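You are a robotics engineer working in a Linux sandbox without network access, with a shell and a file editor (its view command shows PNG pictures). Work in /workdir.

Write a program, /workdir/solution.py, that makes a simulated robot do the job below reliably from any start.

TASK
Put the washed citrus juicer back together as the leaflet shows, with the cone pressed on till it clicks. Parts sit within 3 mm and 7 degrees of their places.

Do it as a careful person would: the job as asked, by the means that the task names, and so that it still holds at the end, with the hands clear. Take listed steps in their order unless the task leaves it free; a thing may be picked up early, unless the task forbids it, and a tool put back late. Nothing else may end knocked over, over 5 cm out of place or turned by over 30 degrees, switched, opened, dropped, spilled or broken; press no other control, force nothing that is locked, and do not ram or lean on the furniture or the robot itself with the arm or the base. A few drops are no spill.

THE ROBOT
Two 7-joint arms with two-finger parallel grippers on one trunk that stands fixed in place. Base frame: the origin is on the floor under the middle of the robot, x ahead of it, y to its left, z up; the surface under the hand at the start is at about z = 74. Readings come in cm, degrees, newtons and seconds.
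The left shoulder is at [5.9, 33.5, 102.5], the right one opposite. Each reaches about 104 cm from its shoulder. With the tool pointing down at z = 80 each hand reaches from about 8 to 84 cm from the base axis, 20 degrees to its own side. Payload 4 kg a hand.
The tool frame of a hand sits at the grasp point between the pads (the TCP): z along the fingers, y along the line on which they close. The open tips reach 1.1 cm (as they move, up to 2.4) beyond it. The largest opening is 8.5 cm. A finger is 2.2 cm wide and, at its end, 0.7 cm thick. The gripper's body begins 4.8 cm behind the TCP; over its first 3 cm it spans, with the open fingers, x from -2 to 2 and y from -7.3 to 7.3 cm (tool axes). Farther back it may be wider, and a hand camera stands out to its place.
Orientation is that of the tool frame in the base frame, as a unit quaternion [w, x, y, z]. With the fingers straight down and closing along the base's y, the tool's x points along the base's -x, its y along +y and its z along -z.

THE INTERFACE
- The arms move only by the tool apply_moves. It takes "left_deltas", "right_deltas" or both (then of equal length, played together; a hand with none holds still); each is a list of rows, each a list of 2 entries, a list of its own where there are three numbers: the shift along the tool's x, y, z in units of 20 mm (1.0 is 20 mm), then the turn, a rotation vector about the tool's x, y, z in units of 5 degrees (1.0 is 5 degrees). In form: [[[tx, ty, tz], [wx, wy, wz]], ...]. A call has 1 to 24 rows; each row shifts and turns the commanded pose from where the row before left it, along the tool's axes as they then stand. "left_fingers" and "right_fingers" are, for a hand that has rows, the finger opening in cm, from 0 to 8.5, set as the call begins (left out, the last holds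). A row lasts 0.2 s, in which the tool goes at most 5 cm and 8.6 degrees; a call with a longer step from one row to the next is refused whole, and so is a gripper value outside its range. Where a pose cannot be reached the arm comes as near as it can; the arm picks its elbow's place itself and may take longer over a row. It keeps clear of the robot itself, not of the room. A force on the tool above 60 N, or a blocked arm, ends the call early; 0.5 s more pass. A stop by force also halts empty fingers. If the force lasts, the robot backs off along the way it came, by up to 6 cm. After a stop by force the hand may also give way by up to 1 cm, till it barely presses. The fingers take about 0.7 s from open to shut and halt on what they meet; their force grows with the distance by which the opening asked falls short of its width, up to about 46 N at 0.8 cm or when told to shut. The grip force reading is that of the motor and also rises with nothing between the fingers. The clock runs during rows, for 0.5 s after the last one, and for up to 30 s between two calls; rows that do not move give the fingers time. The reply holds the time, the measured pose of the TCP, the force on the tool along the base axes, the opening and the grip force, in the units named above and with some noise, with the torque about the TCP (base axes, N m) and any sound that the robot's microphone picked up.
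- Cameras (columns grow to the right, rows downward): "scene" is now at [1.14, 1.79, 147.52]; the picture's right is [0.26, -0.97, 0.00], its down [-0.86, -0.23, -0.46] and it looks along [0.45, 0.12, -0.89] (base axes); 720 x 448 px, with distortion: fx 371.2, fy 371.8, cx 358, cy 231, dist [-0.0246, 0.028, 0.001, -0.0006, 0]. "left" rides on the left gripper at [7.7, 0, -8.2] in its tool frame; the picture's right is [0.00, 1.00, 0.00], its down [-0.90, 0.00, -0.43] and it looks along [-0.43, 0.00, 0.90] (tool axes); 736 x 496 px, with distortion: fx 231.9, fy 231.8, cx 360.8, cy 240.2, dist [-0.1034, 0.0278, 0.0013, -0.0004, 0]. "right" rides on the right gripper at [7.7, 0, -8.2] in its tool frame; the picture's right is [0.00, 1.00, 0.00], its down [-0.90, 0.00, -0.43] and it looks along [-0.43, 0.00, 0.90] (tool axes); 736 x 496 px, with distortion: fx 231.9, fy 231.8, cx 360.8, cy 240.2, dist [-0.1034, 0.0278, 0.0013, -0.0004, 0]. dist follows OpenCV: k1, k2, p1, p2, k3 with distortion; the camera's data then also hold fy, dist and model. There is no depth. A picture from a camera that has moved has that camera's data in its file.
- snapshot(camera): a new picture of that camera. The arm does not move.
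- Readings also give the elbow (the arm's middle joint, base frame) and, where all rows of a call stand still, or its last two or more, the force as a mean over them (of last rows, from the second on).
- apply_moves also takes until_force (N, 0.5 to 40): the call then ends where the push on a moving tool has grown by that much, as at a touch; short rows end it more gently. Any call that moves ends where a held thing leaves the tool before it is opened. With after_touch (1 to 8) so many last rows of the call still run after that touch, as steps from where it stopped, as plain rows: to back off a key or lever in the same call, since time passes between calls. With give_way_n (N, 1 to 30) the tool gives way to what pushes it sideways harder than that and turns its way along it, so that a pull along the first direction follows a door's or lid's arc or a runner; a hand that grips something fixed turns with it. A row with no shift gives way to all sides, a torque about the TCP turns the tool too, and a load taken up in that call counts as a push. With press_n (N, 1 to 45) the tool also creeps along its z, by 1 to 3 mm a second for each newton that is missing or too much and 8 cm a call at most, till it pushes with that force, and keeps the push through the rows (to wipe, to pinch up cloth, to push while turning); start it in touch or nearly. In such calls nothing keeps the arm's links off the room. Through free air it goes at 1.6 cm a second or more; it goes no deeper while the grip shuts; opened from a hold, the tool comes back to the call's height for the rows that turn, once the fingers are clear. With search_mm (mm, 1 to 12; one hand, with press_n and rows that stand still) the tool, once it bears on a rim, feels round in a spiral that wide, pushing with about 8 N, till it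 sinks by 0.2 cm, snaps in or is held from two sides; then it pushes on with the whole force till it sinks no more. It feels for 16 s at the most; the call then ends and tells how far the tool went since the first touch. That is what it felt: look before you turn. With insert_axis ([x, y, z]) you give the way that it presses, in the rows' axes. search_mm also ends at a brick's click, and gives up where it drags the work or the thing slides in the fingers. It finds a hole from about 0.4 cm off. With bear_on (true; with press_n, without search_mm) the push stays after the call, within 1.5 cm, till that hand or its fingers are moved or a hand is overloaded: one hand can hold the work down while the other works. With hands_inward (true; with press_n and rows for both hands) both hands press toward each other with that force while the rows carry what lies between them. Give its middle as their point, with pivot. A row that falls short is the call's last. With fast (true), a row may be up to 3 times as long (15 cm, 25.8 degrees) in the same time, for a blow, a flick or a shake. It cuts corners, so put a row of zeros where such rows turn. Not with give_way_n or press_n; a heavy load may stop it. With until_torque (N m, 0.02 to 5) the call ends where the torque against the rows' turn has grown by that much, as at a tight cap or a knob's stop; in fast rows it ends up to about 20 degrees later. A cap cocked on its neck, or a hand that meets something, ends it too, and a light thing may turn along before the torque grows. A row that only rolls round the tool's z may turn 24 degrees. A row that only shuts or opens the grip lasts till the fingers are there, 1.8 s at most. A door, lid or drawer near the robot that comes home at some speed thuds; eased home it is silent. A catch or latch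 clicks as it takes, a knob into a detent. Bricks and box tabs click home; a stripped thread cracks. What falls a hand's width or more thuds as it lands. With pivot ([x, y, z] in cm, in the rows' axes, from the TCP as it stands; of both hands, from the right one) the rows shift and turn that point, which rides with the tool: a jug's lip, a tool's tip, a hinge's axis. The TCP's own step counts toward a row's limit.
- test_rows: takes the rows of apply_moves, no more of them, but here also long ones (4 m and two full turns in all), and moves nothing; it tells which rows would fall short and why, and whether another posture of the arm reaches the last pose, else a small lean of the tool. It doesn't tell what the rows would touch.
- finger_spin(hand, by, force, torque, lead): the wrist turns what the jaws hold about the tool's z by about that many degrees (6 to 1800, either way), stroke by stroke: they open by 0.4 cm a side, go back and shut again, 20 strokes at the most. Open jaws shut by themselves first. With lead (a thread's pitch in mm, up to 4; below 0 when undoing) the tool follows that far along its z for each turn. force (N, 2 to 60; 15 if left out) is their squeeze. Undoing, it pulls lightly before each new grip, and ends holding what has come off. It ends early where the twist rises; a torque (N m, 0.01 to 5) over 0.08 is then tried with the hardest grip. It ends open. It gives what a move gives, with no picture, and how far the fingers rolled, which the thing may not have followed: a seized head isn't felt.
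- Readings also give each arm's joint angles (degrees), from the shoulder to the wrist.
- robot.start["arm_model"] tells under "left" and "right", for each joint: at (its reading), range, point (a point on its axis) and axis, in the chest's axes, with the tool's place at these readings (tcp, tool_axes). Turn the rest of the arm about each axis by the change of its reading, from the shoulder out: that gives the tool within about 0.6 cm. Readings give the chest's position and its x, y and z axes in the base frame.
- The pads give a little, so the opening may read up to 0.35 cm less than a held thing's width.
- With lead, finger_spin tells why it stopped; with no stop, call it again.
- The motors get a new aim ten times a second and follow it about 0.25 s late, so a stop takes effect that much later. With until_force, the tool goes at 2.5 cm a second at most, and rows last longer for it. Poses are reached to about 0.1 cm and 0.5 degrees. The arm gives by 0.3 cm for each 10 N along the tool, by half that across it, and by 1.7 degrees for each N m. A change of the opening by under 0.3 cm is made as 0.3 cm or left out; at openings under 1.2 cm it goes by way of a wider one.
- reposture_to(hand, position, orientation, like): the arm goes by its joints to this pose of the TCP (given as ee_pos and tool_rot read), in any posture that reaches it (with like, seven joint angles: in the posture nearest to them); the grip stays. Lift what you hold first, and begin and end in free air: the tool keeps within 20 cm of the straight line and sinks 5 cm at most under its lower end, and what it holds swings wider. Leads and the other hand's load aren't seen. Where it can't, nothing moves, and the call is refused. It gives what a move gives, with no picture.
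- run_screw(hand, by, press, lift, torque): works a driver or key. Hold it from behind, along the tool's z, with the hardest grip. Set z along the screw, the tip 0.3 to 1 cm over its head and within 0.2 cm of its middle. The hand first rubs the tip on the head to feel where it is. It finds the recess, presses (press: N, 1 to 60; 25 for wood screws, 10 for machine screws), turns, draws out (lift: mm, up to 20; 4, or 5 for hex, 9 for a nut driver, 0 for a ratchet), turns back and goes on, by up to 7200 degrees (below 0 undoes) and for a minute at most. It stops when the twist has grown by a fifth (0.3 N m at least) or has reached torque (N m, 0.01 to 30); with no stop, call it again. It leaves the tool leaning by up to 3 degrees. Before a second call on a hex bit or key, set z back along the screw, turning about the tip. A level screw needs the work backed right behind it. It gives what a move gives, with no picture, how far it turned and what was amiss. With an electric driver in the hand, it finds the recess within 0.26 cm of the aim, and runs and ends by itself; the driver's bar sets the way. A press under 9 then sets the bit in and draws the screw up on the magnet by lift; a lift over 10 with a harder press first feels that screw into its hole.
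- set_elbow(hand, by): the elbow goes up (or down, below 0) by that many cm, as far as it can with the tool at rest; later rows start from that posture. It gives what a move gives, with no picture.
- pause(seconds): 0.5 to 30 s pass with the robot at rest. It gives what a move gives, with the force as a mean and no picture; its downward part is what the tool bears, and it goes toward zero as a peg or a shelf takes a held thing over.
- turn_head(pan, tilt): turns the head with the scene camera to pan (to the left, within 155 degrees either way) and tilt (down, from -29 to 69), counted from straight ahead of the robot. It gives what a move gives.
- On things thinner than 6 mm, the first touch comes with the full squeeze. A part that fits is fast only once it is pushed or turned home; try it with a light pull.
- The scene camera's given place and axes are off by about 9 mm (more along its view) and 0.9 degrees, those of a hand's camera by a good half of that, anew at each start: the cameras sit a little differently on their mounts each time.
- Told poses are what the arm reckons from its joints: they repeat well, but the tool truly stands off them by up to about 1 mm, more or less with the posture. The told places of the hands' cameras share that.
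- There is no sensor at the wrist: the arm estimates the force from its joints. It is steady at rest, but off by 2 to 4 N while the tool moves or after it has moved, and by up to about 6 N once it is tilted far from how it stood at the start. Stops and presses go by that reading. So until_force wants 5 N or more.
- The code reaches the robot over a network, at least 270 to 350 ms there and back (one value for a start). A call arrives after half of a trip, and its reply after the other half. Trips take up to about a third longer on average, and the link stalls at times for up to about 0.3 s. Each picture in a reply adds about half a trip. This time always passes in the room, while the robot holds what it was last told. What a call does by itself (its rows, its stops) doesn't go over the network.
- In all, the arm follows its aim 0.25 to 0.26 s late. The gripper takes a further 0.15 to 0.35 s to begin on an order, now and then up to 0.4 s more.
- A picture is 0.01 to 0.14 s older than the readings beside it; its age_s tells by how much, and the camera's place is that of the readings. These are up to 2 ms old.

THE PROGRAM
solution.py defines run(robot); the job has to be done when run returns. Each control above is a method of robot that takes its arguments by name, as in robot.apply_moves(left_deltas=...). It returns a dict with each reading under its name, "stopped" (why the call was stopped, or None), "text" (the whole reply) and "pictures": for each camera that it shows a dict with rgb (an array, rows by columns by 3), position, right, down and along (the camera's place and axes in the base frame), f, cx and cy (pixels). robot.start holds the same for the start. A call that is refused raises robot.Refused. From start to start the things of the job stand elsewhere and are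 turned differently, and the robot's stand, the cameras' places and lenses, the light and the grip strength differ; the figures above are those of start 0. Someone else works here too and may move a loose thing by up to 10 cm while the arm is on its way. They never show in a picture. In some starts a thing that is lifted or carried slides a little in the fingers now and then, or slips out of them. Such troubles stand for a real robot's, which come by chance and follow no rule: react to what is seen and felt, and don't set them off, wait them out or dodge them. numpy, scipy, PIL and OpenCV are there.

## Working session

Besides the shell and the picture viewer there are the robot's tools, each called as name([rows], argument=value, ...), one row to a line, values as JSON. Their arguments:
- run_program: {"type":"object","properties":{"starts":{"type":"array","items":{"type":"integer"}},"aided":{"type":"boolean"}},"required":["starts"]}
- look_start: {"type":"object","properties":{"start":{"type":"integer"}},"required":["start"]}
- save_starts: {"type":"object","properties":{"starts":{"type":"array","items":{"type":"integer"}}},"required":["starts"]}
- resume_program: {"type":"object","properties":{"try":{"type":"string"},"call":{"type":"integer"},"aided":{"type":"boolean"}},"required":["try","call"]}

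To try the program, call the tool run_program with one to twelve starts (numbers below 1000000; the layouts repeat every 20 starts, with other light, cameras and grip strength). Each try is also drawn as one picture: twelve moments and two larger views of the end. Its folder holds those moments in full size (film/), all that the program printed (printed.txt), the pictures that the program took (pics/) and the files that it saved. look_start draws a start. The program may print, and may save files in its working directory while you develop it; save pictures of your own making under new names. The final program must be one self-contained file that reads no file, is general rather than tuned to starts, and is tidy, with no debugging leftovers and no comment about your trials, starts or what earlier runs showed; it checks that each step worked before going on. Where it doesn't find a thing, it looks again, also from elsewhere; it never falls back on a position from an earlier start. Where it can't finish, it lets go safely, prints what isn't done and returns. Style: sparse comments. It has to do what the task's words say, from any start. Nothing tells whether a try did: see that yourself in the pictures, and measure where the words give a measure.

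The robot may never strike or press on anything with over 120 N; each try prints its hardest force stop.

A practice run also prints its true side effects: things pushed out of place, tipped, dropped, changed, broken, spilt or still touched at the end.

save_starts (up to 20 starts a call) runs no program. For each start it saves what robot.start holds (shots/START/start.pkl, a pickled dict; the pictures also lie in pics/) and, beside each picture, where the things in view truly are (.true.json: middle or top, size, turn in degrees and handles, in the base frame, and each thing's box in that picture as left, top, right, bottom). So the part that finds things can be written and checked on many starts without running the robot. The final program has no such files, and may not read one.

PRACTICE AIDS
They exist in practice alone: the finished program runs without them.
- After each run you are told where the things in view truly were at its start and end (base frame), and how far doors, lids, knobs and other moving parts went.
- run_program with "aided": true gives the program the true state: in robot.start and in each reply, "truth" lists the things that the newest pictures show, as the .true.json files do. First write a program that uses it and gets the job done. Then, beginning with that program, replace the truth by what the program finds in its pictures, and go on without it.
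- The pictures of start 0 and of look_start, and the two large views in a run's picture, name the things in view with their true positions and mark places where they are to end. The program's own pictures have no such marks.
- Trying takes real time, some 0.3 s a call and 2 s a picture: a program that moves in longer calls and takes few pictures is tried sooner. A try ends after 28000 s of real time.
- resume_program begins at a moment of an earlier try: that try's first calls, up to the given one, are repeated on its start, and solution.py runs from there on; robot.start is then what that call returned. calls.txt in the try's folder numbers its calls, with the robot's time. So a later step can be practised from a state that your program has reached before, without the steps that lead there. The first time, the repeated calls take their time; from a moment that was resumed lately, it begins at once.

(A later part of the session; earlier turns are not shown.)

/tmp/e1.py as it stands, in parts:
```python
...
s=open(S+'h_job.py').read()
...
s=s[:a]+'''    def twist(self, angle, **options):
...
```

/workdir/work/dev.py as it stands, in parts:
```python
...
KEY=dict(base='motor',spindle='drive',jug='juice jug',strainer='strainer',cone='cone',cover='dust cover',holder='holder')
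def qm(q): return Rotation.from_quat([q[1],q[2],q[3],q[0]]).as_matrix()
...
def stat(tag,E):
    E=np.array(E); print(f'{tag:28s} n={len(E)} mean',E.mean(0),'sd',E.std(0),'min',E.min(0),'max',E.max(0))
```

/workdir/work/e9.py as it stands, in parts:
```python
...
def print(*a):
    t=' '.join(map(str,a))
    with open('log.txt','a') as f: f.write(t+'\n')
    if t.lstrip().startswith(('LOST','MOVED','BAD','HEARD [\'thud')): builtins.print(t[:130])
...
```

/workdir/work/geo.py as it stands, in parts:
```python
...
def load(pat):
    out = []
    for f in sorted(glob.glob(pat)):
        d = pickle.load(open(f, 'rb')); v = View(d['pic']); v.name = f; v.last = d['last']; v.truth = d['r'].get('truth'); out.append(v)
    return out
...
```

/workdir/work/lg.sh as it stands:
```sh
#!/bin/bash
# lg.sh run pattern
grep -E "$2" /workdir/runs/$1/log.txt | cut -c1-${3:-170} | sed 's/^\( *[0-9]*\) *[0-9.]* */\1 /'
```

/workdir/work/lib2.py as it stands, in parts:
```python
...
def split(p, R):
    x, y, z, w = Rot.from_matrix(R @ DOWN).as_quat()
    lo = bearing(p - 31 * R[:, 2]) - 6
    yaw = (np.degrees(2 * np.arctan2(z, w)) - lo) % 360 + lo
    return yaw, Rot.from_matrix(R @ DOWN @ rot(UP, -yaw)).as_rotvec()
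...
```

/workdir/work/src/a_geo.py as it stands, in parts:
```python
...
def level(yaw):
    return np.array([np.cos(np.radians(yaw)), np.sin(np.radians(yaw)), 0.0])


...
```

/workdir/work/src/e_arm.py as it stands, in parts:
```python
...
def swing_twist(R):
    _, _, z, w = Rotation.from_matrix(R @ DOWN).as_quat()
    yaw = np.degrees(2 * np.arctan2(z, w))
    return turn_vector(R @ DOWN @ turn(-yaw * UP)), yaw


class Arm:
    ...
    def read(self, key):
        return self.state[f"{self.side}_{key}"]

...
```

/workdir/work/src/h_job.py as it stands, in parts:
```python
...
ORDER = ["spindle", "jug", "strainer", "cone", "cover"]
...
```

run_program(starts=[19,20,21,22,23,24,25,26,27,28,29,30], aided=true)

```text
start 19: the program ran to its end; ended at 276 s after 141 calls; force stops 0; side effects: none; picture: runs/017_start19/film.png
truly, at the start (base frame, cm): juicer motor base middle [45.2, 9.1, 77.9], turned 87.0 degrees; drive spindle middle [30.6, 19.7, 78.8], turned -60.0 degrees; juice jug middle [28.4, -3.5, 77.4], turned -88.0 degrees; pulp strainer middle [54.6, 44.0, 75.5], turned 178.0 degrees; dust cover middle [45.8, -9.7, 77.8], turned -22.0 degrees; reamer cone middle [41.8, 30.2, 76.6], turned -37.0 degrees; leaflet middle [75.2, 10.3, 87.3], turned -92.0 degrees; spindle holder middle [30.6, 19.7, 75.0], turned -60.0 degrees; ice pack middle [34.5, -41.5, 75.1], turned -90.0 degrees; short divider middle [47.3, -50.0, 77.4], turned -90.0 degrees; long divider middle [51.4, -50.0, 77.4], turned -90.0 degrees; peg rack middle [49.5, -50.0, 75.5], turned -90.0 degrees; dressing pot middle [35.5, -51.0, 76.0], turned -90.0 degrees
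truly, at the end (base frame, cm): juicer motor base middle [45.1, 9.2, 77.9], turned 88.0 degrees; drive spindle middle [45.2, 9.2, 84.6], turned -32.0 degrees; juice jug middle [45.2, 7.7, 83.6], turned -90.0 degrees; pulp strainer middle [45.2, 9.1, 87.5], turned 179.0 degrees; dust cover middle [45.3, 9.1, 91.2], turned -22.0 degrees; reamer cone middle [45.2, 9.2, 89.3], turned -37.0 degrees; dressing pot middle [35.5, -51.0, 76.0], turned -90.0 degrees; short divider middle [47.3, -50.0, 77.4], turned -90.0 degrees; ice pack middle [34.5, -41.5, 75.1], turned -90.0 degrees; spindle holder middle [30.6, 19.7, 75.0], turned -60.0 degrees; long divider middle [51.4, -50.0, 77.4], turned -90.0 degrees; peg rack middle [49.5, -50.0, 75.5], turned -90.0 degrees; lunch box middle [44.5, -70.5, 77.0], turned -90.0 degrees
FEEL 1.42

start 20: the program ran to its end; ended at 256 s after 138 calls; force stops 0; side effects: none; picture: runs/017_start20/film.png
truly, at the start (base frame, cm): juicer motor base middle [46.3, 17.5, 77.9], turned -95.0 degrees; drive spindle middle [30.4, 25.8, 78.8], turned -85.0 degrees; juice jug middle [38.9, -18.1, 77.4], turned -88.0 degrees; pulp strainer middle [43.0, 37.1, 75.5], turned 1.0 degrees; dust cover middle [54.5, -0.4, 77.8], turned 89.0 degrees; reamer cone middle [45.4, 51.0, 76.6], turned 75.0 degrees; spindle holder middle [30.4, 25.8, 75.0], turned -85.0 degrees; ice pack middle [39.5, -36.5, 75.1], turned -90.0 degrees; short divider middle [52.3, -45.0, 77.4], turned -90.0 degrees; long divider middle [56.4, -45.0, 77.4], turned -90.0 degrees; peg rack middle [54.5, -45.0, 75.5], turned -90.0 degrees; leaflet middle [79.0, 18.2, 87.3], turned -90.0 degrees; dressing pot middle [40.5, -46.0, 76.0], turned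 -90.0 degrees
truly, at the end (base frame, cm): juicer motor base middle [46.3, 17.5, 77.9], turned -95.0 degrees; drive spindle middle [46.4, 17.5, 84.6], turned -95.0 degrees; juice jug middle [46.4, 16.2, 83.6], turned -90.0 degrees; pulp strainer middle [46.4, 17.5, 87.5], turned 2.0 degrees; dust cover middle [46.4, 17.5, 91.2], turned 89.0 degrees; reamer cone middle [46.4, 17.5, 89.3], turned 75.0 degrees; dressing pot middle [40.5, -46.0, 76.0], turned -90.0 degrees; spindle holder middle [30.4, 25.8, 75.0], turned -85.0 degrees; short divider middle [52.3, -45.0, 77.4], turned -90.0 degrees; ice pack middle [39.5, -36.5, 75.1], turned -90.0 degrees; long divider middle [56.4, -45.0, 77.4], turned -90.0 degrees; peg rack middle [54.5, -45.0, 75.5], turned -90.0 degrees; lunch box middle [49.5, -65.5, 77.0], turned -90.0 degrees

start 21: the program ran to its end; ended at 299 s after 150 calls; force stops 0; side effects: none; picture: runs/017_start21/film.png
truly, at the start (base frame, cm): juicer motor base middle [46.7, 21.8, 77.9], turned 7.0 degrees; drive spindle middle [28.4, 36.6, 78.8], turned -87.0 degrees; juice jug middle [30.4, -15.1, 77.4], turned -100.0 degrees; pulp strainer middle [47.2, 42.1, 75.5], turned 51.0 degrees; dust cover middle [47.5, -1.4, 77.8], turned 0.0 degrees; reamer cone middle [31.1, 49.1, 76.6], turned -153.0 degrees; leaflet middle [73.0, 12.5, 87.3], turned -87.0 degrees; spindle holder middle [28.4, 36.6, 75.0], turned -87.0 degrees; ice pack middle [34.5, -36.5, 75.1], turned -90.0 degrees; long divider middle [51.4, -45.0, 77.4], turned -90.0 degrees; short divider middle [47.3, -45.0, 77.4], turned -90.0 degrees; peg rack middle [49.5, -45.0, 75.5], turned -90.0 degrees
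truly, at the end (base frame, cm): juicer motor base middle [54.5, 18.6, 77.9], turned 6.0 degrees; drive spindle middle [54.6, 18.6, 84.6], turned 5.0 degrees; juice jug middle [54.6, 17.2, 83.6], turned -90.0 degrees; pulp strainer middle [54.8, 18.6, 87.5], turned 52.0 degrees; dust cover middle [54.9, 18.6, 91.2], turned 0.0 degrees; reamer cone middle [54.6, 18.6, 89.3], turned -153.0 degrees; dressing pot middle [35.5, -46.0, 76.0], turned -90.0 degrees; short divider middle [47.3, -45.0, 77.4], turned -90.0 degrees; long divider middle [51.4, -45.0, 77.4], turned -90.0 degrees; ice pack middle [34.5, -36.5, 75.1], turned -90.0 degrees; spindle holder middle [28.4, 36.6, 75.0], turned -87.0 degrees; peg rack middle [49.5, -45.0, 75.5], turned -90.0 degrees; lunch box middle [44.5, -65.5, 77.0], turned -90.0 degrees
SEARCH base
FEEL 1.26

start 22: the program ran to its end; ended at 344 s after 167 calls; force stops 0; side effects: none; picture: runs/017_start22/film.png
truly, at the start (base frame, cm): juicer motor base middle [51.0, 19.6, 77.9], turned -79.0 degrees; drive spindle middle [26.2, 29.0, 78.8], turned -117.0 degrees; juice jug middle [32.8, -10.7, 77.4], turned 168.0 degrees; pulp strainer middle [57.9, 40.4, 75.5], turned 3.0 degrees; dust cover middle [52.6, -7.0, 77.8], turned -180.0 degrees; reamer cone middle [34.1, 43.1, 76.6], turned -108.0 degrees; leaflet middle [72.6, 8.2, 87.3], turned -90.0 degrees; spindle holder middle [26.2, 29.0, 75.0], turned -117.0 degrees; ice pack middle [34.5, -36.5, 75.1], turned -90.0 degrees; short divider middle [47.3, -45.0, 77.4], turned -90.0 degrees; long divider middle [51.4, -45.0, 77.4], turned -90.0 degrees
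truly, at the end (base frame, cm): juicer motor base middle [50.8, 19.6, 77.9], turned -79.0 degrees; drive spindle middle [50.8, 19.6, 84.6], turned -138.0 degrees; juice jug middle [50.8, 18.3, 83.6], turned -90.0 degrees; pulp strainer middle [50.8, 19.7, 87.5], turned 6.0 degrees; dust cover middle [50.8, 19.7, 91.2], turned -176.0 degrees; reamer cone middle [50.8, 19.6, 89.3], turned -108.0 degrees; dressing pot middle [35.5, -46.0, 76.0], turned -90.0 degrees; short divider middle [47.3, -45.0, 77.4], turned -90.0 degrees; long divider middle [51.4, -45.0, 77.4], turned -90.0 degrees; ice pack middle [34.5, -36.5, 75.1], turned -90.0 degrees; spindle holder middle [26.2, 29.0, 75.0], turned -117.0 degrees; peg rack middle [49.5, -45.0, 75.5], turned -90.0 degrees; lunch box middle [44.5, -65.5, 77.0], turned -90.0 degrees
FEEL 1.24 
MISSED spindle the spindle did not go down to its seat
FEEL 1.21 
DROPPED strainer [55.49 33.90 85.27]

start 23: the program ran to its end; ended at 282 s after 139 calls; force stops 0; side effects: none; picture: runs/017_start23/film.png
truly, at the start (base frame, cm): juicer motor base middle [55.2, 9.0, 77.9], turned 106.0 degrees; drive spindle middle [37.7, 22.7, 78.8], turned -101.0 degrees; juice jug middle [36.5, 5.9, 77.4], turned 91.0 degrees; pulp strainer middle [56.6, 34.4, 75.5], turned -62.0 degrees; dust cover middle [51.6, -14.8, 77.8], turned 72.0 degrees; reamer cone middle [38.7, 36.5, 76.6], turned 93.0 degrees; spindle holder middle [37.7, 22.7, 75.0], turned -101.0 degrees; ice pack middle [39.5, -46.5, 75.1], turned -90.0 degrees
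truly, at the end (base frame, cm): juicer motor base middle [55.1, 9.0, 77.9], turned 102.0 degrees; drive spindle middle [55.2, 9.0, 84.6], turned -138.0 degrees; juice jug middle [55.1, 7.6, 83.6], turned -89.0 degrees; pulp strainer middle [55.2, 9.1, 87.5], turned -61.0 degrees; dust cover middle [55.2, 9.1, 91.2], turned 83.0 degrees; reamer cone middle [55.2, 9.0, 89.3], turned 93.0 degrees; ice pack middle [39.5, -46.5, 75.1], turned -90.0 degrees; spindle holder middle [37.6, 22.7, 75.0], turned -101.0 degrees; dressing pot middle [40.5, -56.0, 76.0], turned -90.0 degrees; short divider middle [52.3, -55.0, 77.4], turned -90.0 degrees; long divider middle [56.4, -55.0, 77.4], turned -90.0 degrees; peg rack middle [54.5, -55.0, 75.5], turned -90.0 degrees
FEEL -0.03

start 24: the program ran to its end; ended at 303 s after 156 calls; force stops 0; side effects: none; picture: runs/017_start24/film.png
truly, at the start (base frame, cm): juicer motor base middle [35.5, 11.0, 77.9], turned -76.0 degrees; drive spindle middle [29.2, 29.4, 78.8], turned -87.0 degrees; juice jug middle [34.0, -9.0, 77.4], turned 90.0 degrees; pulp strainer middle [51.1, 30.9, 75.5], turned -28.0 degrees; dust cover middle [53.7, -13.1, 77.8], turned 95.0 degrees; reamer cone middle [27.9, 46.3, 76.6], turned 39.0 degrees; spindle holder middle [29.2, 29.4, 75.0], turned -87.0 degrees; leaflet middle [73.7, 13.9, 87.3], turned -89.0 degrees; ice pack middle [34.5, -41.5, 75.1], turned -90.0 degrees
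truly, at the end (base frame, cm): juicer motor base middle [35.5, 11.0, 77.9], turned -76.0 degrees; juice jug middle [35.6, 9.5, 83.6], turned -90.0 degrees; pulp strainer middle [35.6, 10.8, 87.5], turned -26.0 degrees; dust cover middle [35.7, 10.7, 91.2], turned 95.0 degrees; reamer cone middle [35.5, 10.9, 89.3], turned 40.0 degrees; dressing pot middle [35.5, -51.0, 76.0], turned -90.0 degrees; short divider middle [47.3, -50.0, 77.4], turned -90.0 degrees; ice pack middle [34.5, -41.5, 75.1], turned -90.0 degrees; spindle holder middle [29.2, 29.4, 75.0], turned -87.0 degrees; long divider middle [51.4, -50.0, 77.4], turned -90.0 degrees; peg rack middle [49.5, -50.0, 75.5], turned -90.0 degrees; lunch box middle [44.5, -70.5, 77.0], turned -90.0 degrees
TOUCHED strainer [0.14 0.00 1.20]
AGAIN strainer
DROPPED strainer [47.82 26.24 86.32]

start 25: the program ran to its end; ended at 368 s after 190 calls; force stops 0; side effects: none; picture: runs/017_start25/film.png
truly, at the start (base frame, cm): juicer motor base middle [44.6, 8.4, 77.9], turned 151.0 degrees; drive spindle middle [42.0, 23.9, 78.8], turned -126.0 degrees; juice jug middle [36.5, -12.5, 77.4], turned 3.0 degrees; pulp strainer middle [56.5, 30.3, 75.5], turned -103.0 degrees; dust cover middle [58.4, -12.3, 77.8], turned -89.0 degrees; reamer cone middle [29.6, 31.8, 76.6], turned -80.0 degrees; spindle holder middle [42.0, 23.9, 75.0], turned -126.0 degrees; leaflet middle [77.5, 13.9, 87.3], turned -90.0 degrees; ice pack middle [39.5, -46.5, 75.1], turned -90.0 degrees
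truly, at the end (base frame, cm): juicer motor base middle [44.6, 8.4, 77.9], turned 151.0 degrees; drive spindle middle [44.7, 8.4, 84.6], turned -149.0 degrees; juice jug middle [44.7, 6.9, 83.6], turned -90.0 degrees; pulp strainer middle [44.7, 8.4, 87.5], turned -103.0 degrees; dust cover middle [44.7, 8.4, 91.2], turned -89.0 degrees; reamer cone middle [44.7, 8.4, 89.3], turned -80.0 degrees; ice pack middle [39.5, -46.5, 75.1], turned -90.0 degrees; spindle holder middle [42.0, 23.9, 75.0], turned -126.0 degrees; dressing pot middle [40.5, -56.0, 76.0], turned -90.0 degrees; short divider middle [52.3, -55.0, 77.4], turned -90.0 degrees; long divider middle [56.4, -55.0, 77.4], turned -90.0 degrees; peg rack middle [54.5, -55.0, 75.5], turned -90.0 degrees
SEARCH base

start 26: the program ran to its end; ended at 261 s after 141 calls; force stops 0; side effects: none; picture: runs/017_start26/film.png
truly, at the start (base frame, cm): juicer motor base middle [49.2, 11.5, 77.9], turned -180.0 degrees; drive spindle middle [28.4, 17.5, 78.8], turned -76.0 degrees; juice jug middle [28.3, -17.7, 77.4], turned -87.0 degrees; pulp strainer middle [44.1, 32.3, 75.5], turned 160.0 degrees; dust cover middle [47.1, -12.6, 77.8], turned 26.0 degrees; reamer cone middle [26.7, 32.7, 76.6], turned 57.0 degrees; spindle holder middle [28.4, 17.5, 75.0], turned -76.0 degrees; ice pack middle [34.5, -46.5, 75.1], turned -90.0 degrees; leaflet middle [71.6, -2.7, 87.3], turned -88.0 degrees; short divider middle [47.3, -55.0, 77.4], turned -90.0 degrees; long divider middle [51.4, -55.0, 77.4], turned -90.0 degrees; peg rack middle [49.5, -55.0, 75.5], turned -90.0 degrees; dressing pot middle [35.5, -56.0, 76.0], turned -90.0 degrees
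truly, at the end (base frame, cm): juicer motor base middle [49.2, 11.4, 77.9], turned 180.0 degrees; drive spindle middle [49.2, 11.4, 84.6], turned -60.0 degrees; juice jug middle [49.3, 10.1, 83.6], turned -91.0 degrees; pulp strainer middle [49.4, 11.5, 87.5], turned 160.0 degrees; dust cover middle [49.5, 11.5, 91.2], turned 26.0 degrees; reamer cone middle [49.2, 11.4, 89.3], turned 57.0 degrees; ice pack middle [34.5, -46.5, 75.1], turned -90.0 degrees; dressing pot middle [35.5, -56.0, 76.0], turned -90.0 degrees; short divider middle [47.3, -55.0, 77.4], turned -90.0 degrees; long divider middle [51.4, -55.0, 77.4], turned -90.0 degrees; spindle holder middle [28.3, 17.5, 75.0], turned -76.0 degrees; peg rack middle [49.5, -55.0, 75.5], turned -90.0 degrees; lunch box middle [44.5, -75.5, 77.0], turned -90.0 degrees
FEEL 0.67 nd): it sank and bears again, or is held from two sides; the comm

start 27: the program ran to its end; ended at 257 s after 136 calls; force stops 0; side effects: none; picture: runs/017_start27/film.png
truly, at the start (base frame, cm): juicer motor base middle [47.2, 14.6, 77.9], turned 9.0 degrees; drive spindle middle [27.3, 16.1, 78.8], turned -63.0 degrees; juice jug middle [32.4, -14.2, 77.4], turned 104.0 degrees; pulp strainer middle [43.0, 38.7, 75.5], turned 9.0 degrees; dust cover middle [55.4, -8.0, 77.8], turned -92.0 degrees; reamer cone middle [26.4, 43.2, 76.6], turned 124.0 degrees; leaflet middle [74.6, 21.9, 87.3], turned -89.0 degrees; spindle holder middle [27.3, 16.1, 75.0], turned -63.0 degrees; ice pack middle [34.5, -41.5, 75.1], turned -90.0 degrees; long divider middle [51.4, -50.0, 77.4], turned -90.0 degrees; short divider middle [47.3, -50.0, 77.4], turned -90.0 degrees; peg rack middle [49.5, -50.0, 75.5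], turned -90.0 degrees
truly, at the end (base frame, cm): juicer motor base middle [47.2, 14.6, 77.9], turned 9.0 degrees; drive spindle middle [47.2, 14.6, 84.6], turned -50.0 degrees; juice jug middle [47.2, 13.2, 83.6], turned -90.0 degrees; pulp strainer middle [47.2, 14.6, 87.5], turned 10.0 degrees; dust cover middle [47.3, 14.5, 91.2], turned -92.0 degrees; reamer cone middle [47.2, 14.6, 89.3], turned 124.0 degrees; dressing pot middle [35.5, -51.0, 76.0], turned -90.0 degrees; short divider middle [47.3, -50.0, 77.4], turned -90.0 degrees; ice pack middle [34.5, -41.5, 75.1], turned -90.0 degrees; long divider middle [51.4, -50.0, 77.4], turned -90.0 degrees; spindle holder middle [27.3, 16.0, 75.0], turned -63.0 degrees; peg rack middle [49.5, -50.0, 75.5], turned -90.0 degrees; lunch box middle [44.5, -70.5, 77.0], turned -90.0 degrees

start 28: the program ran to its end; ended at 263 s after 137 calls; force stops 0; side effects: none; picture: runs/017_start28/film.png
truly, at the start (base frame, cm): juicer motor base middle [47.7, 16.9, 77.9], turned -90.0 degrees; drive spindle middle [35.7, 28.2, 78.8], turned -95.0 degrees; juice jug middle [34.2, -7.6, 77.4], turned -80.0 degrees; pulp strainer middle [42.6, 43.3, 75.5], turned -36.0 degrees; dust cover middle [54.4, -15.6, 77.8], turned -160.0 degrees; reamer cone middle [28.8, 13.9, 76.6], turned -38.0 degrees; spindle holder middle [35.7, 28.2, 75.0], turned -95.0 degrees; leaflet middle [67.9, 21.1, 87.3], turned -87.0 degrees; ice pack middle [34.5, -36.5, 75.1], turned -90.0 degrees; short divider middle [47.3, -45.0, 77.4], turned -90.0 degrees; long divider middle [51.4, -45.0, 77.4], turned -90.0 degrees; dressing pot middle [35.5, -46.0, 76.0], turned -90.0 degrees; peg rack middle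 [49.5, -45.0, 75.5], turned -90.0 degrees
truly, at the end (base frame, cm): juicer motor base middle [47.7, 16.9, 77.9], turned -90.0 degrees; drive spindle middle [47.7, 16.9, 84.6], turned -90.0 degrees; juice jug middle [47.7, 15.5, 83.6], turned -90.0 degrees; pulp strainer middle [47.8, 17.0, 87.5], turned -35.0 degrees; dust cover middle [47.9, 17.0, 91.2], turned -150.0 degrees; reamer cone middle [47.7, 16.9, 89.3], turned -37.0 degrees; dressing pot middle [35.5, -46.0, 76.0], turned -90.0 degrees; short divider middle [47.3, -45.0, 77.4], turned -90.0 degrees; spindle holder middle [35.7, 28.2, 75.0], turned -95.0 degrees; long divider middle [51.4, -45.0, 77.4], turned -90.0 degrees; ice pack middle [34.5, -36.5, 75.1], turned -90.0 degrees; peg rack middle [49.5, -45.0, 75.5], turned -90.0 degrees; lunch box middle [44.5, -65.5, 77.0], turned -90.0 degrees; leaflet middle [67.9, 21.1, 87.3], turned -87.0 degrees

start 29: the program ran to its end; ended at 258 s after 138 calls; force stops 0; side effects: none; picture: runs/017_start29/film.png
truly, at the start (base frame, cm): juicer motor base middle [44.9, 12.5, 77.9], turned -89.0 degrees; drive spindle middle [35.0, 25.0, 78.8], turned -81.0 degrees; juice jug middle [30.9, -7.0, 77.4], turned 86.0 degrees; pulp strainer middle [31.9, 40.0, 75.5], turned 84.0 degrees; dust cover middle [47.7, -6.5, 77.8], turned -81.0 degrees; reamer cone middle [27.9, 14.8, 76.6], turned 156.0 degrees; spindle holder middle [35.0, 25.0, 75.0], turned -81.0 degrees; ice pack middle [34.5, -41.5, 75.1], turned -90.0 degrees; long divider middle [51.4, -50.0, 77.4], turned -90.0 degrees; short divider middle [47.3, -50.0, 77.4], turned -90.0 degrees; peg rack middle [49.5, -50.0, 75.5], turned -90.0 degrees; leaflet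 middle [72.8, 9.1, 87.3], turned -76.0 degrees; dressing pot middle [35.5, -51.0, 76.0], turned -90.0 degrees
truly, at the end (base frame, cm): juicer motor base middle [44.9, 12.5, 77.9], turned -89.0 degrees; drive spindle middle [45.0, 12.5, 84.6], turned -89.0 degrees; juice jug middle [44.9, 11.1, 83.6], turned -90.0 degrees; pulp strainer middle [45.0, 12.5, 87.5], turned 85.0 degrees; dust cover middle [45.1, 12.5, 91.2], turned -81.0 degrees; reamer cone middle [45.0, 12.5, 89.3], turned 155.0 degrees; dressing pot middle [35.5, -51.0, 76.0], turned -90.0 degrees; short divider middle [47.3, -50.0, 77.4], turned -90.0 degrees; spindle holder middle [35.0, 25.0, 75.0], turned -81.0 degrees; ice pack middle [34.5, -41.5, 75.1], turned -90.0 degrees; long divider middle [51.4, -50.0, 77.4], turned -90.0 degrees; peg rack middle [49.5, -50.0, 75.5], turned -90.0 degrees; lunch box middle [44.5, -70.5, 77.0], turned -90.0 degrees

start 30: the program ran to its end; ended at 267 s after 145 calls; force stops 0; side effects: none; picture: runs/017_start30/film.png
truly, at the start (base frame, cm): juicer motor base middle [52.0, 20.0, 77.9], turned -113.0 degrees; drive spindle middle [37.0, 24.3, 78.8], turned -58.0 degrees; juice jug middle [36.8, -2.6, 77.4], turned -111.0 degrees; pulp strainer middle [54.5, 39.3, 75.5], turned 173.0 degrees; dust cover middle [57.9, -10.1, 77.8], turned -90.0 degrees; reamer cone middle [31.7, 34.8, 76.6], turned 51.0 degrees; spindle holder middle [37.0, 24.3, 75.0], turned -58.0 degrees; ice pack middle [39.5, -41.5, 75.1], turned -90.0 degrees; short divider middle [52.3, -50.0, 77.4], turned -90.0 degrees; long divider middle [56.4, -50.0, 77.4], turned -90.0 degrees; leaflet middle [79.0, 13.3, 87.3], turned -98.0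 degrees; peg rack middle [54.5, -50.0, 75.5], turned -90.0 degrees; dressing pot middle [40.5, -51.0, 76.0], turned -90.0 degrees
truly, at the end (base frame, cm): juicer motor base middle [52.0, 20.0, 77.9], turned -113.0 degrees; drive spindle middle [52.0, 20.0, 84.6], turned -53.0 degrees; juice jug middle [52.0, 18.7, 83.6], turned -90.0 degrees; pulp strainer middle [52.1, 20.0, 87.5], turned 173.0 degrees; dust cover middle [52.1, 20.0, 91.2], turned -70.0 degrees; reamer cone middle [52.0, 20.0, 89.3], turned 51.0 degrees; dressing pot middle [40.5, -51.0, 76.0], turned -90.0 degrees; spindle holder middle [37.0, 24.3, 75.0], turned -58.0 degrees; ice pack middle [39.5, -41.5, 75.1], turned -90.0 degrees; short divider middle [52.3, -50.0, 77.4], turned -90.0 degrees; long divider middle [56.4, -50.0, 77.4], turned -90.0 degrees; peg rack middle [54.5, -50.0, 75.5], turned -90.0 degrees; lunch box middle [49.5, -70.5, 77.0], turned -90.0 degrees
TOUCHED strainer [0.11 0.36 4.70]
AGAIN strainer
```

```bash
cd /workdir; python work/res.py '017*'; for s in 21 24 26; do echo == $s; work/lg.sh 017_start$s "calibrated|held|stack|sink|check|CHECK|FEEL|twist" 190; done
```

```text
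017_start19 spi 0.10 hex+0 | jug 0.18 | str 0.14 | con 0.10 | cov 0.22 snap
017_start20 spi 0.10 hex+0 | jug 0.11 | str 0.10 | con 0.10 | cov 0.10 snap
017_start21 spi 0.10 hex-1 | jug 0.11 | str 0.30 | con 0.10 | cov 0.40 snap
017_start22 spi 0.00 hex+1 | jug 0.05 | str 0.10 | con 0.00 | cov 0.10 snap
017_start23 spi 0.10 hex+0 | jug 0.06 | str 0.14 | con 0.10 | cov 0.14 snap
017_start24 spi 0.10 hex+0 | jug 0.18 | str 0.22 | con 0.10 | cov 0.36 snap
017_start25 spi 0.10 hex+0 | jug 0.18 | str 0.10 | con 0.10 | cov 0.10 snap
017_start26 spi 0.00 hex+0 | jug 0.13 | str 0.22 | con 0.00 | cov 0.32 snap
017_start27 spi 0.00 hex+1 | jug 0.05 | str 0.00 | con 0.00 | cov 0.14 snap
017_start28 spi 0.00 hex+0 | jug 0.05 | str 0.14 | con 0.00 | cov 0.22 snap
017_start29 spi 0.10 hex+0 | jug 0.05 | str 0.10 | con 0.10 | cov 0.20 snap
017_start30 spi 0.00 hex+0 | jug 0.05 | str 0.10 | con 0.00 | cov 0.10 snap
== 21
  9 calibrated [0.33 0.35 0.49 -0.57 0.06 0.13] [0.91 0.95 0.97 0.98] e[-0.01 0.05 0.00]t0.0/0
 13 held spindle 0.69 e[-0.01 0.06 0.01]t0.6/0 0.76 e[-0.06 -0.04 0.05]t3.0/0 prior e[-0.00 0.08 0.06]t0.3/0
 13 stack base 0.88 e[0.05 0.11 -0.03]t0.0/0 shift [0.06 0.06 -0.03]
 13 sink True 1.26 [-0.05 0.02] [-1.50 -1.00 1.00]
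 13 twist 66.00 1.29 249.77 stopped in row 5 (left hand): the torque
 13 twist -5.00 1.27 244.79 None
 14 held spindle 0.68 e[0.00 0.01 -0.05]t0.3/2 0.67 e[0.06 0.08 -0.04]t3.5/2 prior e[0.02 0.07 -0.03]t0.6/2
 14 FEEL 1.26 
 14 twist 66.00 0.33 -72.41 stopped in row 16 (left hand): the torqu
 14 twist -5.00 -0.01 -77.08 None
 15 check spindle 0.80 0.22 e[0.03 0.00 0.00]t0.0/0
 19 held jug 0.71 e[0.08 0.03 0.00]t0.3/0 0.71 e[0.08 0.03 0.00]t0.3/0 prior e[0.08 0.05 0.00]t0.1/0
 19 stack base 1.00 e[0.13 0.03 0.00]t0.0/0 shift [-0.12 0.02 0.00]
 19 sink True 0.02 [-0.01 -0.05] [-2.20 -1.90 0.50]
 20 check jug 0.54 0.14 e[0.02 0.08 0.00]t0.0/0
 24 held strainer 0.92 e[-0.00 0.01 -0.01]t0.6/1 0.92 e[-0.00 0.01 -0.01]t0.6/1 prior e[0.20 0.04 0.02]t0.3/1
 24 stack base 0.72 e[0.09 0.00 -0.01]t0.0/0 shift [-0.17 -0.02 -0.01]
 24 sink True -0.08 [0.04 0.01] [-1.50 -1.30 1.30]
 25 check strainer 0.84 0.16 e[-0.03 0.04 0.00]t0.0/0
 29 held cone 0.66 e[-0.00 0.05 0.05]t0.6/0 0.73 e[-0.02 0.06 0.04]t3.6/0 prior e[0.03 0.06 -0.00]t0.1/0
 29 stack strainer 0.66 e[0.00 0.02 0.02]t0.0/0 shift [0.03 -0.02 0.02]
 29 sink True 0.08 [0.06 -0.05] [-2.90 -1.70 0.90]
 30 check cone 0.81 0.19 e[-0.03 0.03 -0.00]t0.0/0
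 34 held cover 0.53 e[-0.08 0.13 -0.02]t0.2/1 0.59 e[-0.12 0.14 -0.14]t1.6/1 prior e[0.01 0.09 0.02]t0.3/1
 34 stack strainer 0.97 e[0.00 0.03 0.02]t0.0/0 shift [0.00 0.02 0.02]
 34 sink True 0.05 [0.05 0.02] [0.00 -2.00 1.00]
 35 check cover 0.66 0.07 e[-0.00 0.10 0.05]t0.0/0
== 24
  5 calibrated [0.01 0.05 0.29 0.11 -0.26 0.31] [0.84 0.95 0.96 0.99] e[-0.01 -0.05 0.00]t0.0/0
  9 held spindle 0.69 e[-0.04 -0.03 -0.06]t0.6/0 0.73 e[-0.15 -0.01 -0.08]t2.2/0 prior e[-0.05 -0.05 -0.09]t0.2/0
  9 stack base 0.69 e[0.09 -0.07 0.02]t0.0/0 shift [0.09 -0.02 0.02]
  9 sink True 1.24 [-0.09 0.04] [-2.90 -1.00 1.20]
  9 twist -66.00 -0.01 113.98 stopped in row 22 (left hand): the torqu
  9 twist 5.00 -0.04 118.79 None
 10 check spindle 0.74 0.20 e[-0.07 0.15 0.00]t0.0/0
 14 held jug 0.65 e[-0.07 0.00 -0.07]t0.6/0 0.65 e[-0.07 0.01 -0.07]t0.7/0 prior e[-0.06 -0.01 -0.06]t0.2/0
 14 stack base 1.00 e[-0.03 -0.05 0.02]t0.0/0 shift [-0.12 0.02 0.02]
 14 sink True -0.00 [0.02 -0.07] [-1.40 0.10 2.90]
 15 check jug 0.46 0.17 e[0.01 -0.07 0.00]t0.0/0
 24 held strainer 0.96 e[-0.14 -0.04 -0.03]t0.7/1 0.96 e[-0.14 -0.04 -0.03]t0.6/1 prior e[-0.15 0.01 0.21]t0.3/1
 24 stack base 0.60 e[-0.05 -0.07 -0.01]t0.0/0 shift [-0.21 0.12 -0.01]
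 24 sink True -0.02 [-0.01 -0.05] [0.20 0.60 1.80]
 25 check strainer 0.81 0.20 e[-0.06 0.04 0.00]t0.0/0
 29 held cone 0.65 e[-0.02 -0.01 0.10]t0.4/0 0.74 e[-0.02 -0.00 0.09]t3.5/0 prior e[0.02 -0.00 0.04]t0.2/0
 29 stack strainer 0.56 e[-0.05 -0.03 0.04]t0.0/0 shift [0.01 -0.07 0.04]
 29 sink True 0.11 [-0.05 0.03] [0.30 -1.60 1.60]
 30 check cone 0.69 0.24 e[-0.06 0.03 -0.00]t0.0/0
 34 held cover 0.60 e[-0.06 0.19 -0.22]t1.1/1 0.67 e[-0.36 0.35 -0.63]t1.4/1 prior e[-0.03 0.09 -0.05]t0.2/1
 34 stack strainer 1.00 e[-0.03 0.01 0.01]t0.0/0 shift [0.02 0.03 0.01]
 34 sink True -0.06 [-0.00 0.01] [-0.40 1.60 2.70]
 35 check cover 0.59 0.01 e[-0.08 0.10 0.05]t0.0/0
== 26
  5 calibrated [-0.19 -0.13 0.43 0.61 -0.21 -0.23] [0.84 0.94 0.93 0.95] e[0.06 -0.01 0.00]t0.0/0
  9 held spindle 0.65 e[-0.09 0.08 -0.05]t0.6/0 0.68 e[-0.16 0.11 -0.12]t1.0/0 prior e[-0.04 0.09 0.07]t0.2/0
  9 stack base 0.87 e[0.13 0.01 0.04]t0.0/0 shift [0.07 0.02 0.04]
  9 sink True 1.18 [-0.10 -0.01] [-2.40 0.50 1.10]
  9 twist 66.00 0.97 160.68 stopped in row 5 (left hand): the torque
  9 twist -5.00 0.87 156.12 None
 10 held spindle 0.62 e[-0.08 0.02 -0.17]t0.6/1 0.60 e[-0.15 0.04 -0.20]t1.5/1 prior e[-0.05 -0.00 -0.13]t0.4/1
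 10 FEEL 0.67 nd): it sank and bears again, or is held from two sides; the comm
 10 twist -66.00 0.65 152.62 stopped in row 2 (left hand): the torque
 10 twist 5.00 -0.17 157.67 None
 11 check spindle 0.67 0.17 e[-0.04 0.10 0.00]t0.0/0
 15 held jug 0.63 e[-0.05 0.03 0.06]t0.1/0 0.63 e[-0.05 0.03 0.06]t0.1/0 prior e[-0.03 0.03 0.04]t0.1/0
 15 stack base 1.00 e[0.06 0.12 0.02]t0.0/0 shift [-0.07 0.01 0.02]
 15 sink True 0.02 [0.00 -0.04] [-1.00 -0.30 0.30]
 16 check jug 0.51 0.11 e[-0.02 0.03 0.00]t0.0/0
 20 held strainer 0.76 e[-0.09 0.02 -0.04]t1.2/2 0.76 e[-0.10 0.03 -0.08]t0.9/2 prior e[0.05 0.05 0.48]t0.3/2
 20 stack base 0.63 e[0.00 0.06 0.00]t0.0/0 shift [-0.19 -0.02 0.00]
 20 sink True 0.21 [0.09 0.01] [-0.30 -0.70 1.10]
 21 check strainer 0.84 0.13 e[-0.07 0.10 0.00]t0.0/0
 25 held cone 0.73 e[0.04 -0.01 0.14]t0.3/1 0.82 e[0.03 -0.01 0.14]t2.2/1 prior e[0.07 0.00 0.08]t0.2/1
 25 stack strainer 0.62 e[-0.04 0.06 0.06]t0.0/0 shift [0.03 -0.05 0.06]
 25 sink True 0.10 [0.06 -0.07] [-0.50 0.40 -0.50]
 26 check cone 0.67 0.18 e[0.01 0.04 -0.00]t0.0/0
 30 held cover 0.53 e[-0.01 0.13 0.07]t0.2/1 0.55 e[0.01 0.11 0.13]t0.9/1 prior e[0.08 0.06 0.14]t0.5/1
 30 stack strainer 0.99 e[-0.00 0.14 0.03]t0.0/0 shift [0.04 0.08 0.03]
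 30 sink True 0.03 [-0.05 0.05] [-1.80 -1.90 0.20]
 31 check cover 0.59 0.16 e[-0.05 0.06 0.05]t0.0/0
```

```bash
cd /workdir; cat > work/t22.py <<'E'
exec(open('/workdir/work/dev.py').read())
import re
R={}
runs=sum((sorted(glob.glob('runs/'+p)) for p in sys.argv[1:]),[])
for run in runs:
    L=open(run+'/log.txt').read().splitlines()
    snap=lambda n:pickle.load(open(glob.glob(f'{run}/snap_{n:02d}_*')[0],'rb'))
    vec=lambda s:np.array([float(x) for x in s.split()])
    cur={}
    for l in L:
        n=int(l.split()[0])
        if m:=re.search(r'held (\w+) ([\d.]+) e\[(.*?)\]\S* ([\d.]+) e\[(.*?)\]\S* prior e\[(.*?)\]',l):
            if 'line_up' in glob.glob(f'{run}/snap_{n:02d}_*')[0]:
                y=swing_twist(qm(snap(n)['last']['left_tool_rot']))[1]
                cur=dict(held=vec(m[3] if float(m[4])<=float(m[2])+.1 else m[5])[:2],prior=vec(m[6])[:2],y=y)
        elif m:=re.search(r'stack \w+ [\d.]+ e\[(.*?)\]',l): cur['stack']=vec(m[1])[:2]
        elif m:=re.search(r'sink True \S+ \[(.*?)\]',l): cur['sink']=vec(m[1])
        elif (m:=re.search(r'(?i)check (\w+)',l)) and cur:
            T={k:t for t in snap(n)['r']['truth'] for k,w in KEY.items() if w in t['name']}
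            name=m[1]
            if 'base' not in T or name not in T: continue
            c=np.array(T[name]['centre'][:2])-T['base']['centre'][:2]
            if name=='jug': c-=1.35*level(T[name]['yaw'])[:2]
            cur['final']=c
            if 'stack' in cur: cur['aim']=cur['stack']-cur['held']
            F=np.array([level(cur['y'])[:2],level(cur['y']+90)[:2]])
            for k in ('prior','held','stack','aim','sink','final'):
                if k in cur: R.setdefault((name,k),[]).append(np.r_[F@cur[k],cur[k]])
            cur={}
for name in ORDER:
    for k in ('prior','held','stack','aim','sink','final'):
        E=np.array(R[name,k]); print(f'{name:9s}{k:6s} n={len(E)} fwd/left mean',E.mean(0)[:2],'sd',E.std(0)[:2],' x/y mean',E.mean(0)[2:],'sd',E.std(0)[2:])
E
python work/t22.py '014*' '017*'
```

```text
spindle  prior  n=23 fwd/left mean [-0.04  0.01] sd [0.12 0.05]  x/y mean [0.03 0.  ] sd [0.11 0.07]
spindle  held   n=23 fwd/left mean [0.01 0.01] sd [0.13 0.05]  x/y mean [-0.01 -0.01] sd [0.12 0.07]
spindle  stack  n=23 fwd/left mean [-0.06 -0.  ] sd [0.07 0.05]  x/y mean [0.04 0.02] sd [0.06 0.06]
spindle  aim    n=23 fwd/left mean [-0.07 -0.01] sd [0.13 0.05]  x/y mean [0.06 0.02] sd [0.12 0.08]
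spindle  sink   n=23 fwd/left mean [0.03 0.01] sd [0.08 0.05]  x/y mean [-0.02 -0.02] sd [0.08 0.06]
spindle  final  n=23 fwd/left mean [-0.01  0.01] sd [0.04 0.04]  x/y mean [0.01 0.  ] sd [0.04 0.04]
jug      prior  n=23 fwd/left mean [ 0.02 -0.02] sd [0.04 0.06]  x/y mean [-0.    0.04] sd [0.04 0.05]
jug      held   n=23 fwd/left mean [ 0.01 -0.02] sd [0.04 0.06]  x/y mean [0.   0.04] sd [0.04 0.05]
jug      stack  n=23 fwd/left mean [ 0.02 -0.03] sd [0.07 0.07]  x/y mean [0.02 0.04] sd [0.06 0.07]
jug      aim    n=23 fwd/left mean [ 0.   -0.01] sd [0.06 0.05]  x/y mean [ 0.01 -0.  ] sd [0.06 0.05]
jug      sink   n=23 fwd/left mean [-0.01  0.  ] sd [0.04 0.03]  x/y mean [ 0.02 -0.02] sd [0.03 0.03]
jug      final  n=23 fwd/left mean [-0.01 -0.02] sd [0.06 0.06]  x/y mean [ 0.02 -0.  ] sd [0.05 0.06]
strainer prior  n=23 fwd/left mean [-0.06 -0.06] sd [0.08 0.03]  x/y mean [0.06 0.02] sd [0.07 0.06]
strainer held   n=23 fwd/left mean [ 0.03 -0.02] sd [0.05 0.04]  x/y mean [-0.01  0.01] sd [0.05 0.06]
strainer stack  n=23 fwd/left mean [ 0.01 -0.01] sd [0.07 0.04]  x/y mean [0.01 0.01] sd [0.05 0.06]
strainer aim    n=23 fwd/left mean [-0.02  0.01] sd [0.05 0.06]  x/y mean [ 0.02 -0.  ] sd [0.06 0.05]
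strainer sink   n=23 fwd/left mean [-0.03 -0.02] sd [0.05 0.03]  x/y mean [0.05 0.  ] sd [0.03 0.04]
strainer final  n=23 fwd/left mean [-0.03  0.  ] sd [0.06 0.06]  x/y mean [ 0.04 -0.01] sd [0.06 0.06]
cone     prior  n=23 fwd/left mean [0.01 0.  ] sd [0.12 0.05]  x/y mean [-0.02  0.01] sd [0.11 0.05]
cone     held   n=23 fwd/left mean [0.02 0.01] sd [0.08 0.04]  x/y mean [-0.02  0.01] sd [0.07 0.05]
cone     stack  n=23 fwd/left mean [0.02 0.01] sd [0.04 0.06]  x/y mean [-0.    0.01] sd [0.06 0.05]
cone     aim    n=23 fwd/left mean [0.01 0.  ] sd [0.07 0.05]  x/y mean [ 0.01 -0.  ] sd [0.07 0.06]
cone     sink   n=23 fwd/left mean [-0.03 -0.  ] sd [0.05 0.04]  x/y mean [ 0.02 -0.02] sd [0.04 0.05]
cone     final  n=23 fwd/left mean [-0.02 -0.03] sd [0.06 0.07]  x/y mean [ 0.05 -0.01] sd [0.06 0.07]
cover    prior  n=23 fwd/left mean [ 0.02 -0.03] sd [0.05 0.06]  x/y mean [-0.01  0.03] sd [0.04 0.06]
cover    held   n=23 fwd/left mean [ 0.07 -0.07] sd [0.05 0.05]  x/y mean [-0.03  0.1 ] sd [0.05 0.06]
cover    stack  n=23 fwd/left mean [ 0.04 -0.03] sd [0.05 0.07]  x/y mean [-0.02  0.05] sd [0.05 0.07]
cover    aim    n=23 fwd/left mean [-0.03  0.04] sd [0.06 0.07]  x/y mean [ 0.01 -0.05] sd [0.05 0.08]
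cover    sink   n=23 fwd/left mean [-0.02 -0.  ] sd [0.05 0.04]  x/y mean [ 0.02 -0.01] sd [0.05 0.03]
cover    final  n=23 fwd/left mean [-0.11 -0.06] sd [0.11 0.11]  x/y mean [ 0.12 -0.  ] sd [0.11 0.11]
```

```bash
cd /workdir; python work/t22.py '014*' | grep -E "^(cover|strainer final)"; cat > work/t23.py <<'E'
exec(open('/workdir/work/dev.py').read())
R={}
for run in sum((sorted(glob.glob('runs/'+p)) for p in sys.argv[1:]),[]):
    S=[]
    for f in sorted(glob.glob(run+'/snap*')):
        tag=f.split('_',3)[-1][:-4]
        d=pickle.load(open(f,'rb')); T={k:t for t in d['r']['truth'] for k,w in KEY.items() if w in t['name']}
        if 'base' not in T or not any(k in f for k in('check','line_up')): continue
        on=[n for n in ORDER if n in T and np.hypot(*(np.array(T[n]['centre'][:2])-T['base']['centre'][:2]))<1.7 and abs(T[n]['centre'][2]-dict(spindle=84.6,jug=83.6,strainer=87.5,cone=89.3,cover=91.2)[n])<.7]
        if not on: continue
        for n in on:
            c=np.array(T[n]['centre'][:2])-T['base']['centre'][:2]
            if n=='jug': c-=1.35*level(T[n]['yaw'])[:2]
            R.setdefault((n,on[-1],'check' if 'check' in f else 'next'),[]).append(c)
for k in sorted(R,key=lambda k:(ORDER.index(k[0]),ORDER.index(k[1]),k[2])): stat(' '.join(k),R[k])
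E
python work/t23.py '014*'
```

```text
strainer final  n=11 fwd/left mean [-0.04  0.01] sd [0.07 0.06]  x/y mean [ 0.04 -0.01] sd [0.06 0.07]
cover    prior  n=11 fwd/left mean [0.03 0.  ] sd [0.04 0.06]  x/y mean [-0.02  0.01] sd [0.04 0.06]
cover    held   n=11 fwd/left mean [ 0.06 -0.06] sd [0.05 0.07]  x/y mean [-0.03  0.08] sd [0.06 0.06]
cover    stack  n=11 fwd/left mean [ 0.05 -0.03] sd [0.04 0.09]  x/y mean [-0.03  0.05] sd [0.05 0.08]
cover    aim    n=11 fwd/left mean [-0.01  0.03] sd [0.06 0.07]  x/y mean [ 0.   -0.03] sd [0.05 0.08]
cover    sink   n=11 fwd/left mean [-0.02  0.01] sd [0.05 0.03]  x/y mean [ 0.01 -0.01] sd [0.05 0.03]
cover    final  n=11 fwd/left mean [-0.07 -0.04] sd [0.07 0.12]  x/y mean [0.07 0.  ] sd [0.1 0.1]
spindle spindle check        n=11 mean [0.01 0.01] sd [0.05 0.03] min [-0.1  0. ] max [0.1 0.1]
spindle spindle next         n=11 mean [0.01 0.01] sd [0.05 0.03] min [-0.1  0. ] max [0.1 0.1]
spindle jug check            n=11 mean [0.   0.01] sd [0.   0.03] min [0. 0.] max [0.  0.1]
spindle jug next             n=11 mean [0.   0.01] sd [0.   0.03] min [0. 0.] max [0.  0.1]
spindle strainer check       n=11 mean [0.   0.01] sd [0.   0.03] min [0. 0.] max [0.  0.1]
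spindle strainer next        n=11 mean [0.   0.01] sd [0.   0.03] min [0. 0.] max [0.  0.1]
spindle cone check           n=11 mean [ 0.01 -0.01] sd [0.05 0.03] min [-0.1 -0.1] max [0.1 0. ]
spindle cone next            n=11 mean [0.01 0.  ] sd [0.03 0.  ] min [0. 0.] max [0.1 0. ]
spindle cover check          n=11 mean [0.01 0.  ] sd [0.03 0.  ] min [0. 0.] max [0.1 0. ]
jug jug check                n=11 mean [0.02 0.01] sd [0.06 0.05] min [-0.1  -0.05] max [0.1  0.05]
jug jug next                 n=11 mean [0.03 0.  ] sd [0.06 0.05] min [-0.1  -0.05] max [0.1  0.05]
jug strainer check           n=11 mean [ 0.04 -0.  ] sd [0.07 0.05] min [-0.1  -0.05] max [0.1  0.05]
jug strainer next            n=11 mean [ 0.04 -0.  ] sd [0.07 0.05] min [-0.1  -0.05] max [0.1  0.05]
jug cone check               n=11 mean [ 0.01 -0.  ] sd [0.06 0.05] min [-0.1  -0.05] max [0.1  0.05]
jug cone next                n=11 mean [ 0.01 -0.  ] sd [0.06 0.05] min [-0.1  -0.05] max [0.1  0.05]
jug cover check              n=11 mean [ 0.01 -0.  ] sd [0.06 0.05] min [-0.1  -0.05] max [0.1  0.05]
strainer strainer check      n=11 mean [ 0.04 -0.01] sd [0.06 0.07] min [-0.1 -0.1] max [0.1 0.1]
strainer strainer next       n=11 mean [ 0.04 -0.01] sd [0.06 0.07] min [-0.1 -0.1] max [0.1 0.1]
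strainer cone check          n=11 mean [0.03 0.02] sd [0.07 0.07] min [-0.1 -0.1] max [0.1 0.1]
strainer cone next           n=11 mean [0.04 0.02] sd [0.06 0.07] min [-0.1 -0.1] max [0.1 0.1]
strainer cover check         n=11 mean [ 0.03 -0.  ] sd [0.06 0.07] min [-0.1 -0.1] max [0.1 0.1]
cone cone check              n=11 mean [ 0.04 -0.03] sd [0.06 0.06] min [-0.1 -0.1] max [0.1 0.1]
cone cone next               n=11 mean [0.01 0.  ] sd [0.03 0.  ] min [0. 0.] max [0.1 0. ]
cone cover check             n=11 mean [0.01 0.  ] sd [0.03 0.  ] min [0. 0.] max [0.1 0. ]
cover cover check            n=11 mean [0.07 0.  ] sd [0.1 0.1] min [-0.1 -0.2] max [0.2 0.2]
```

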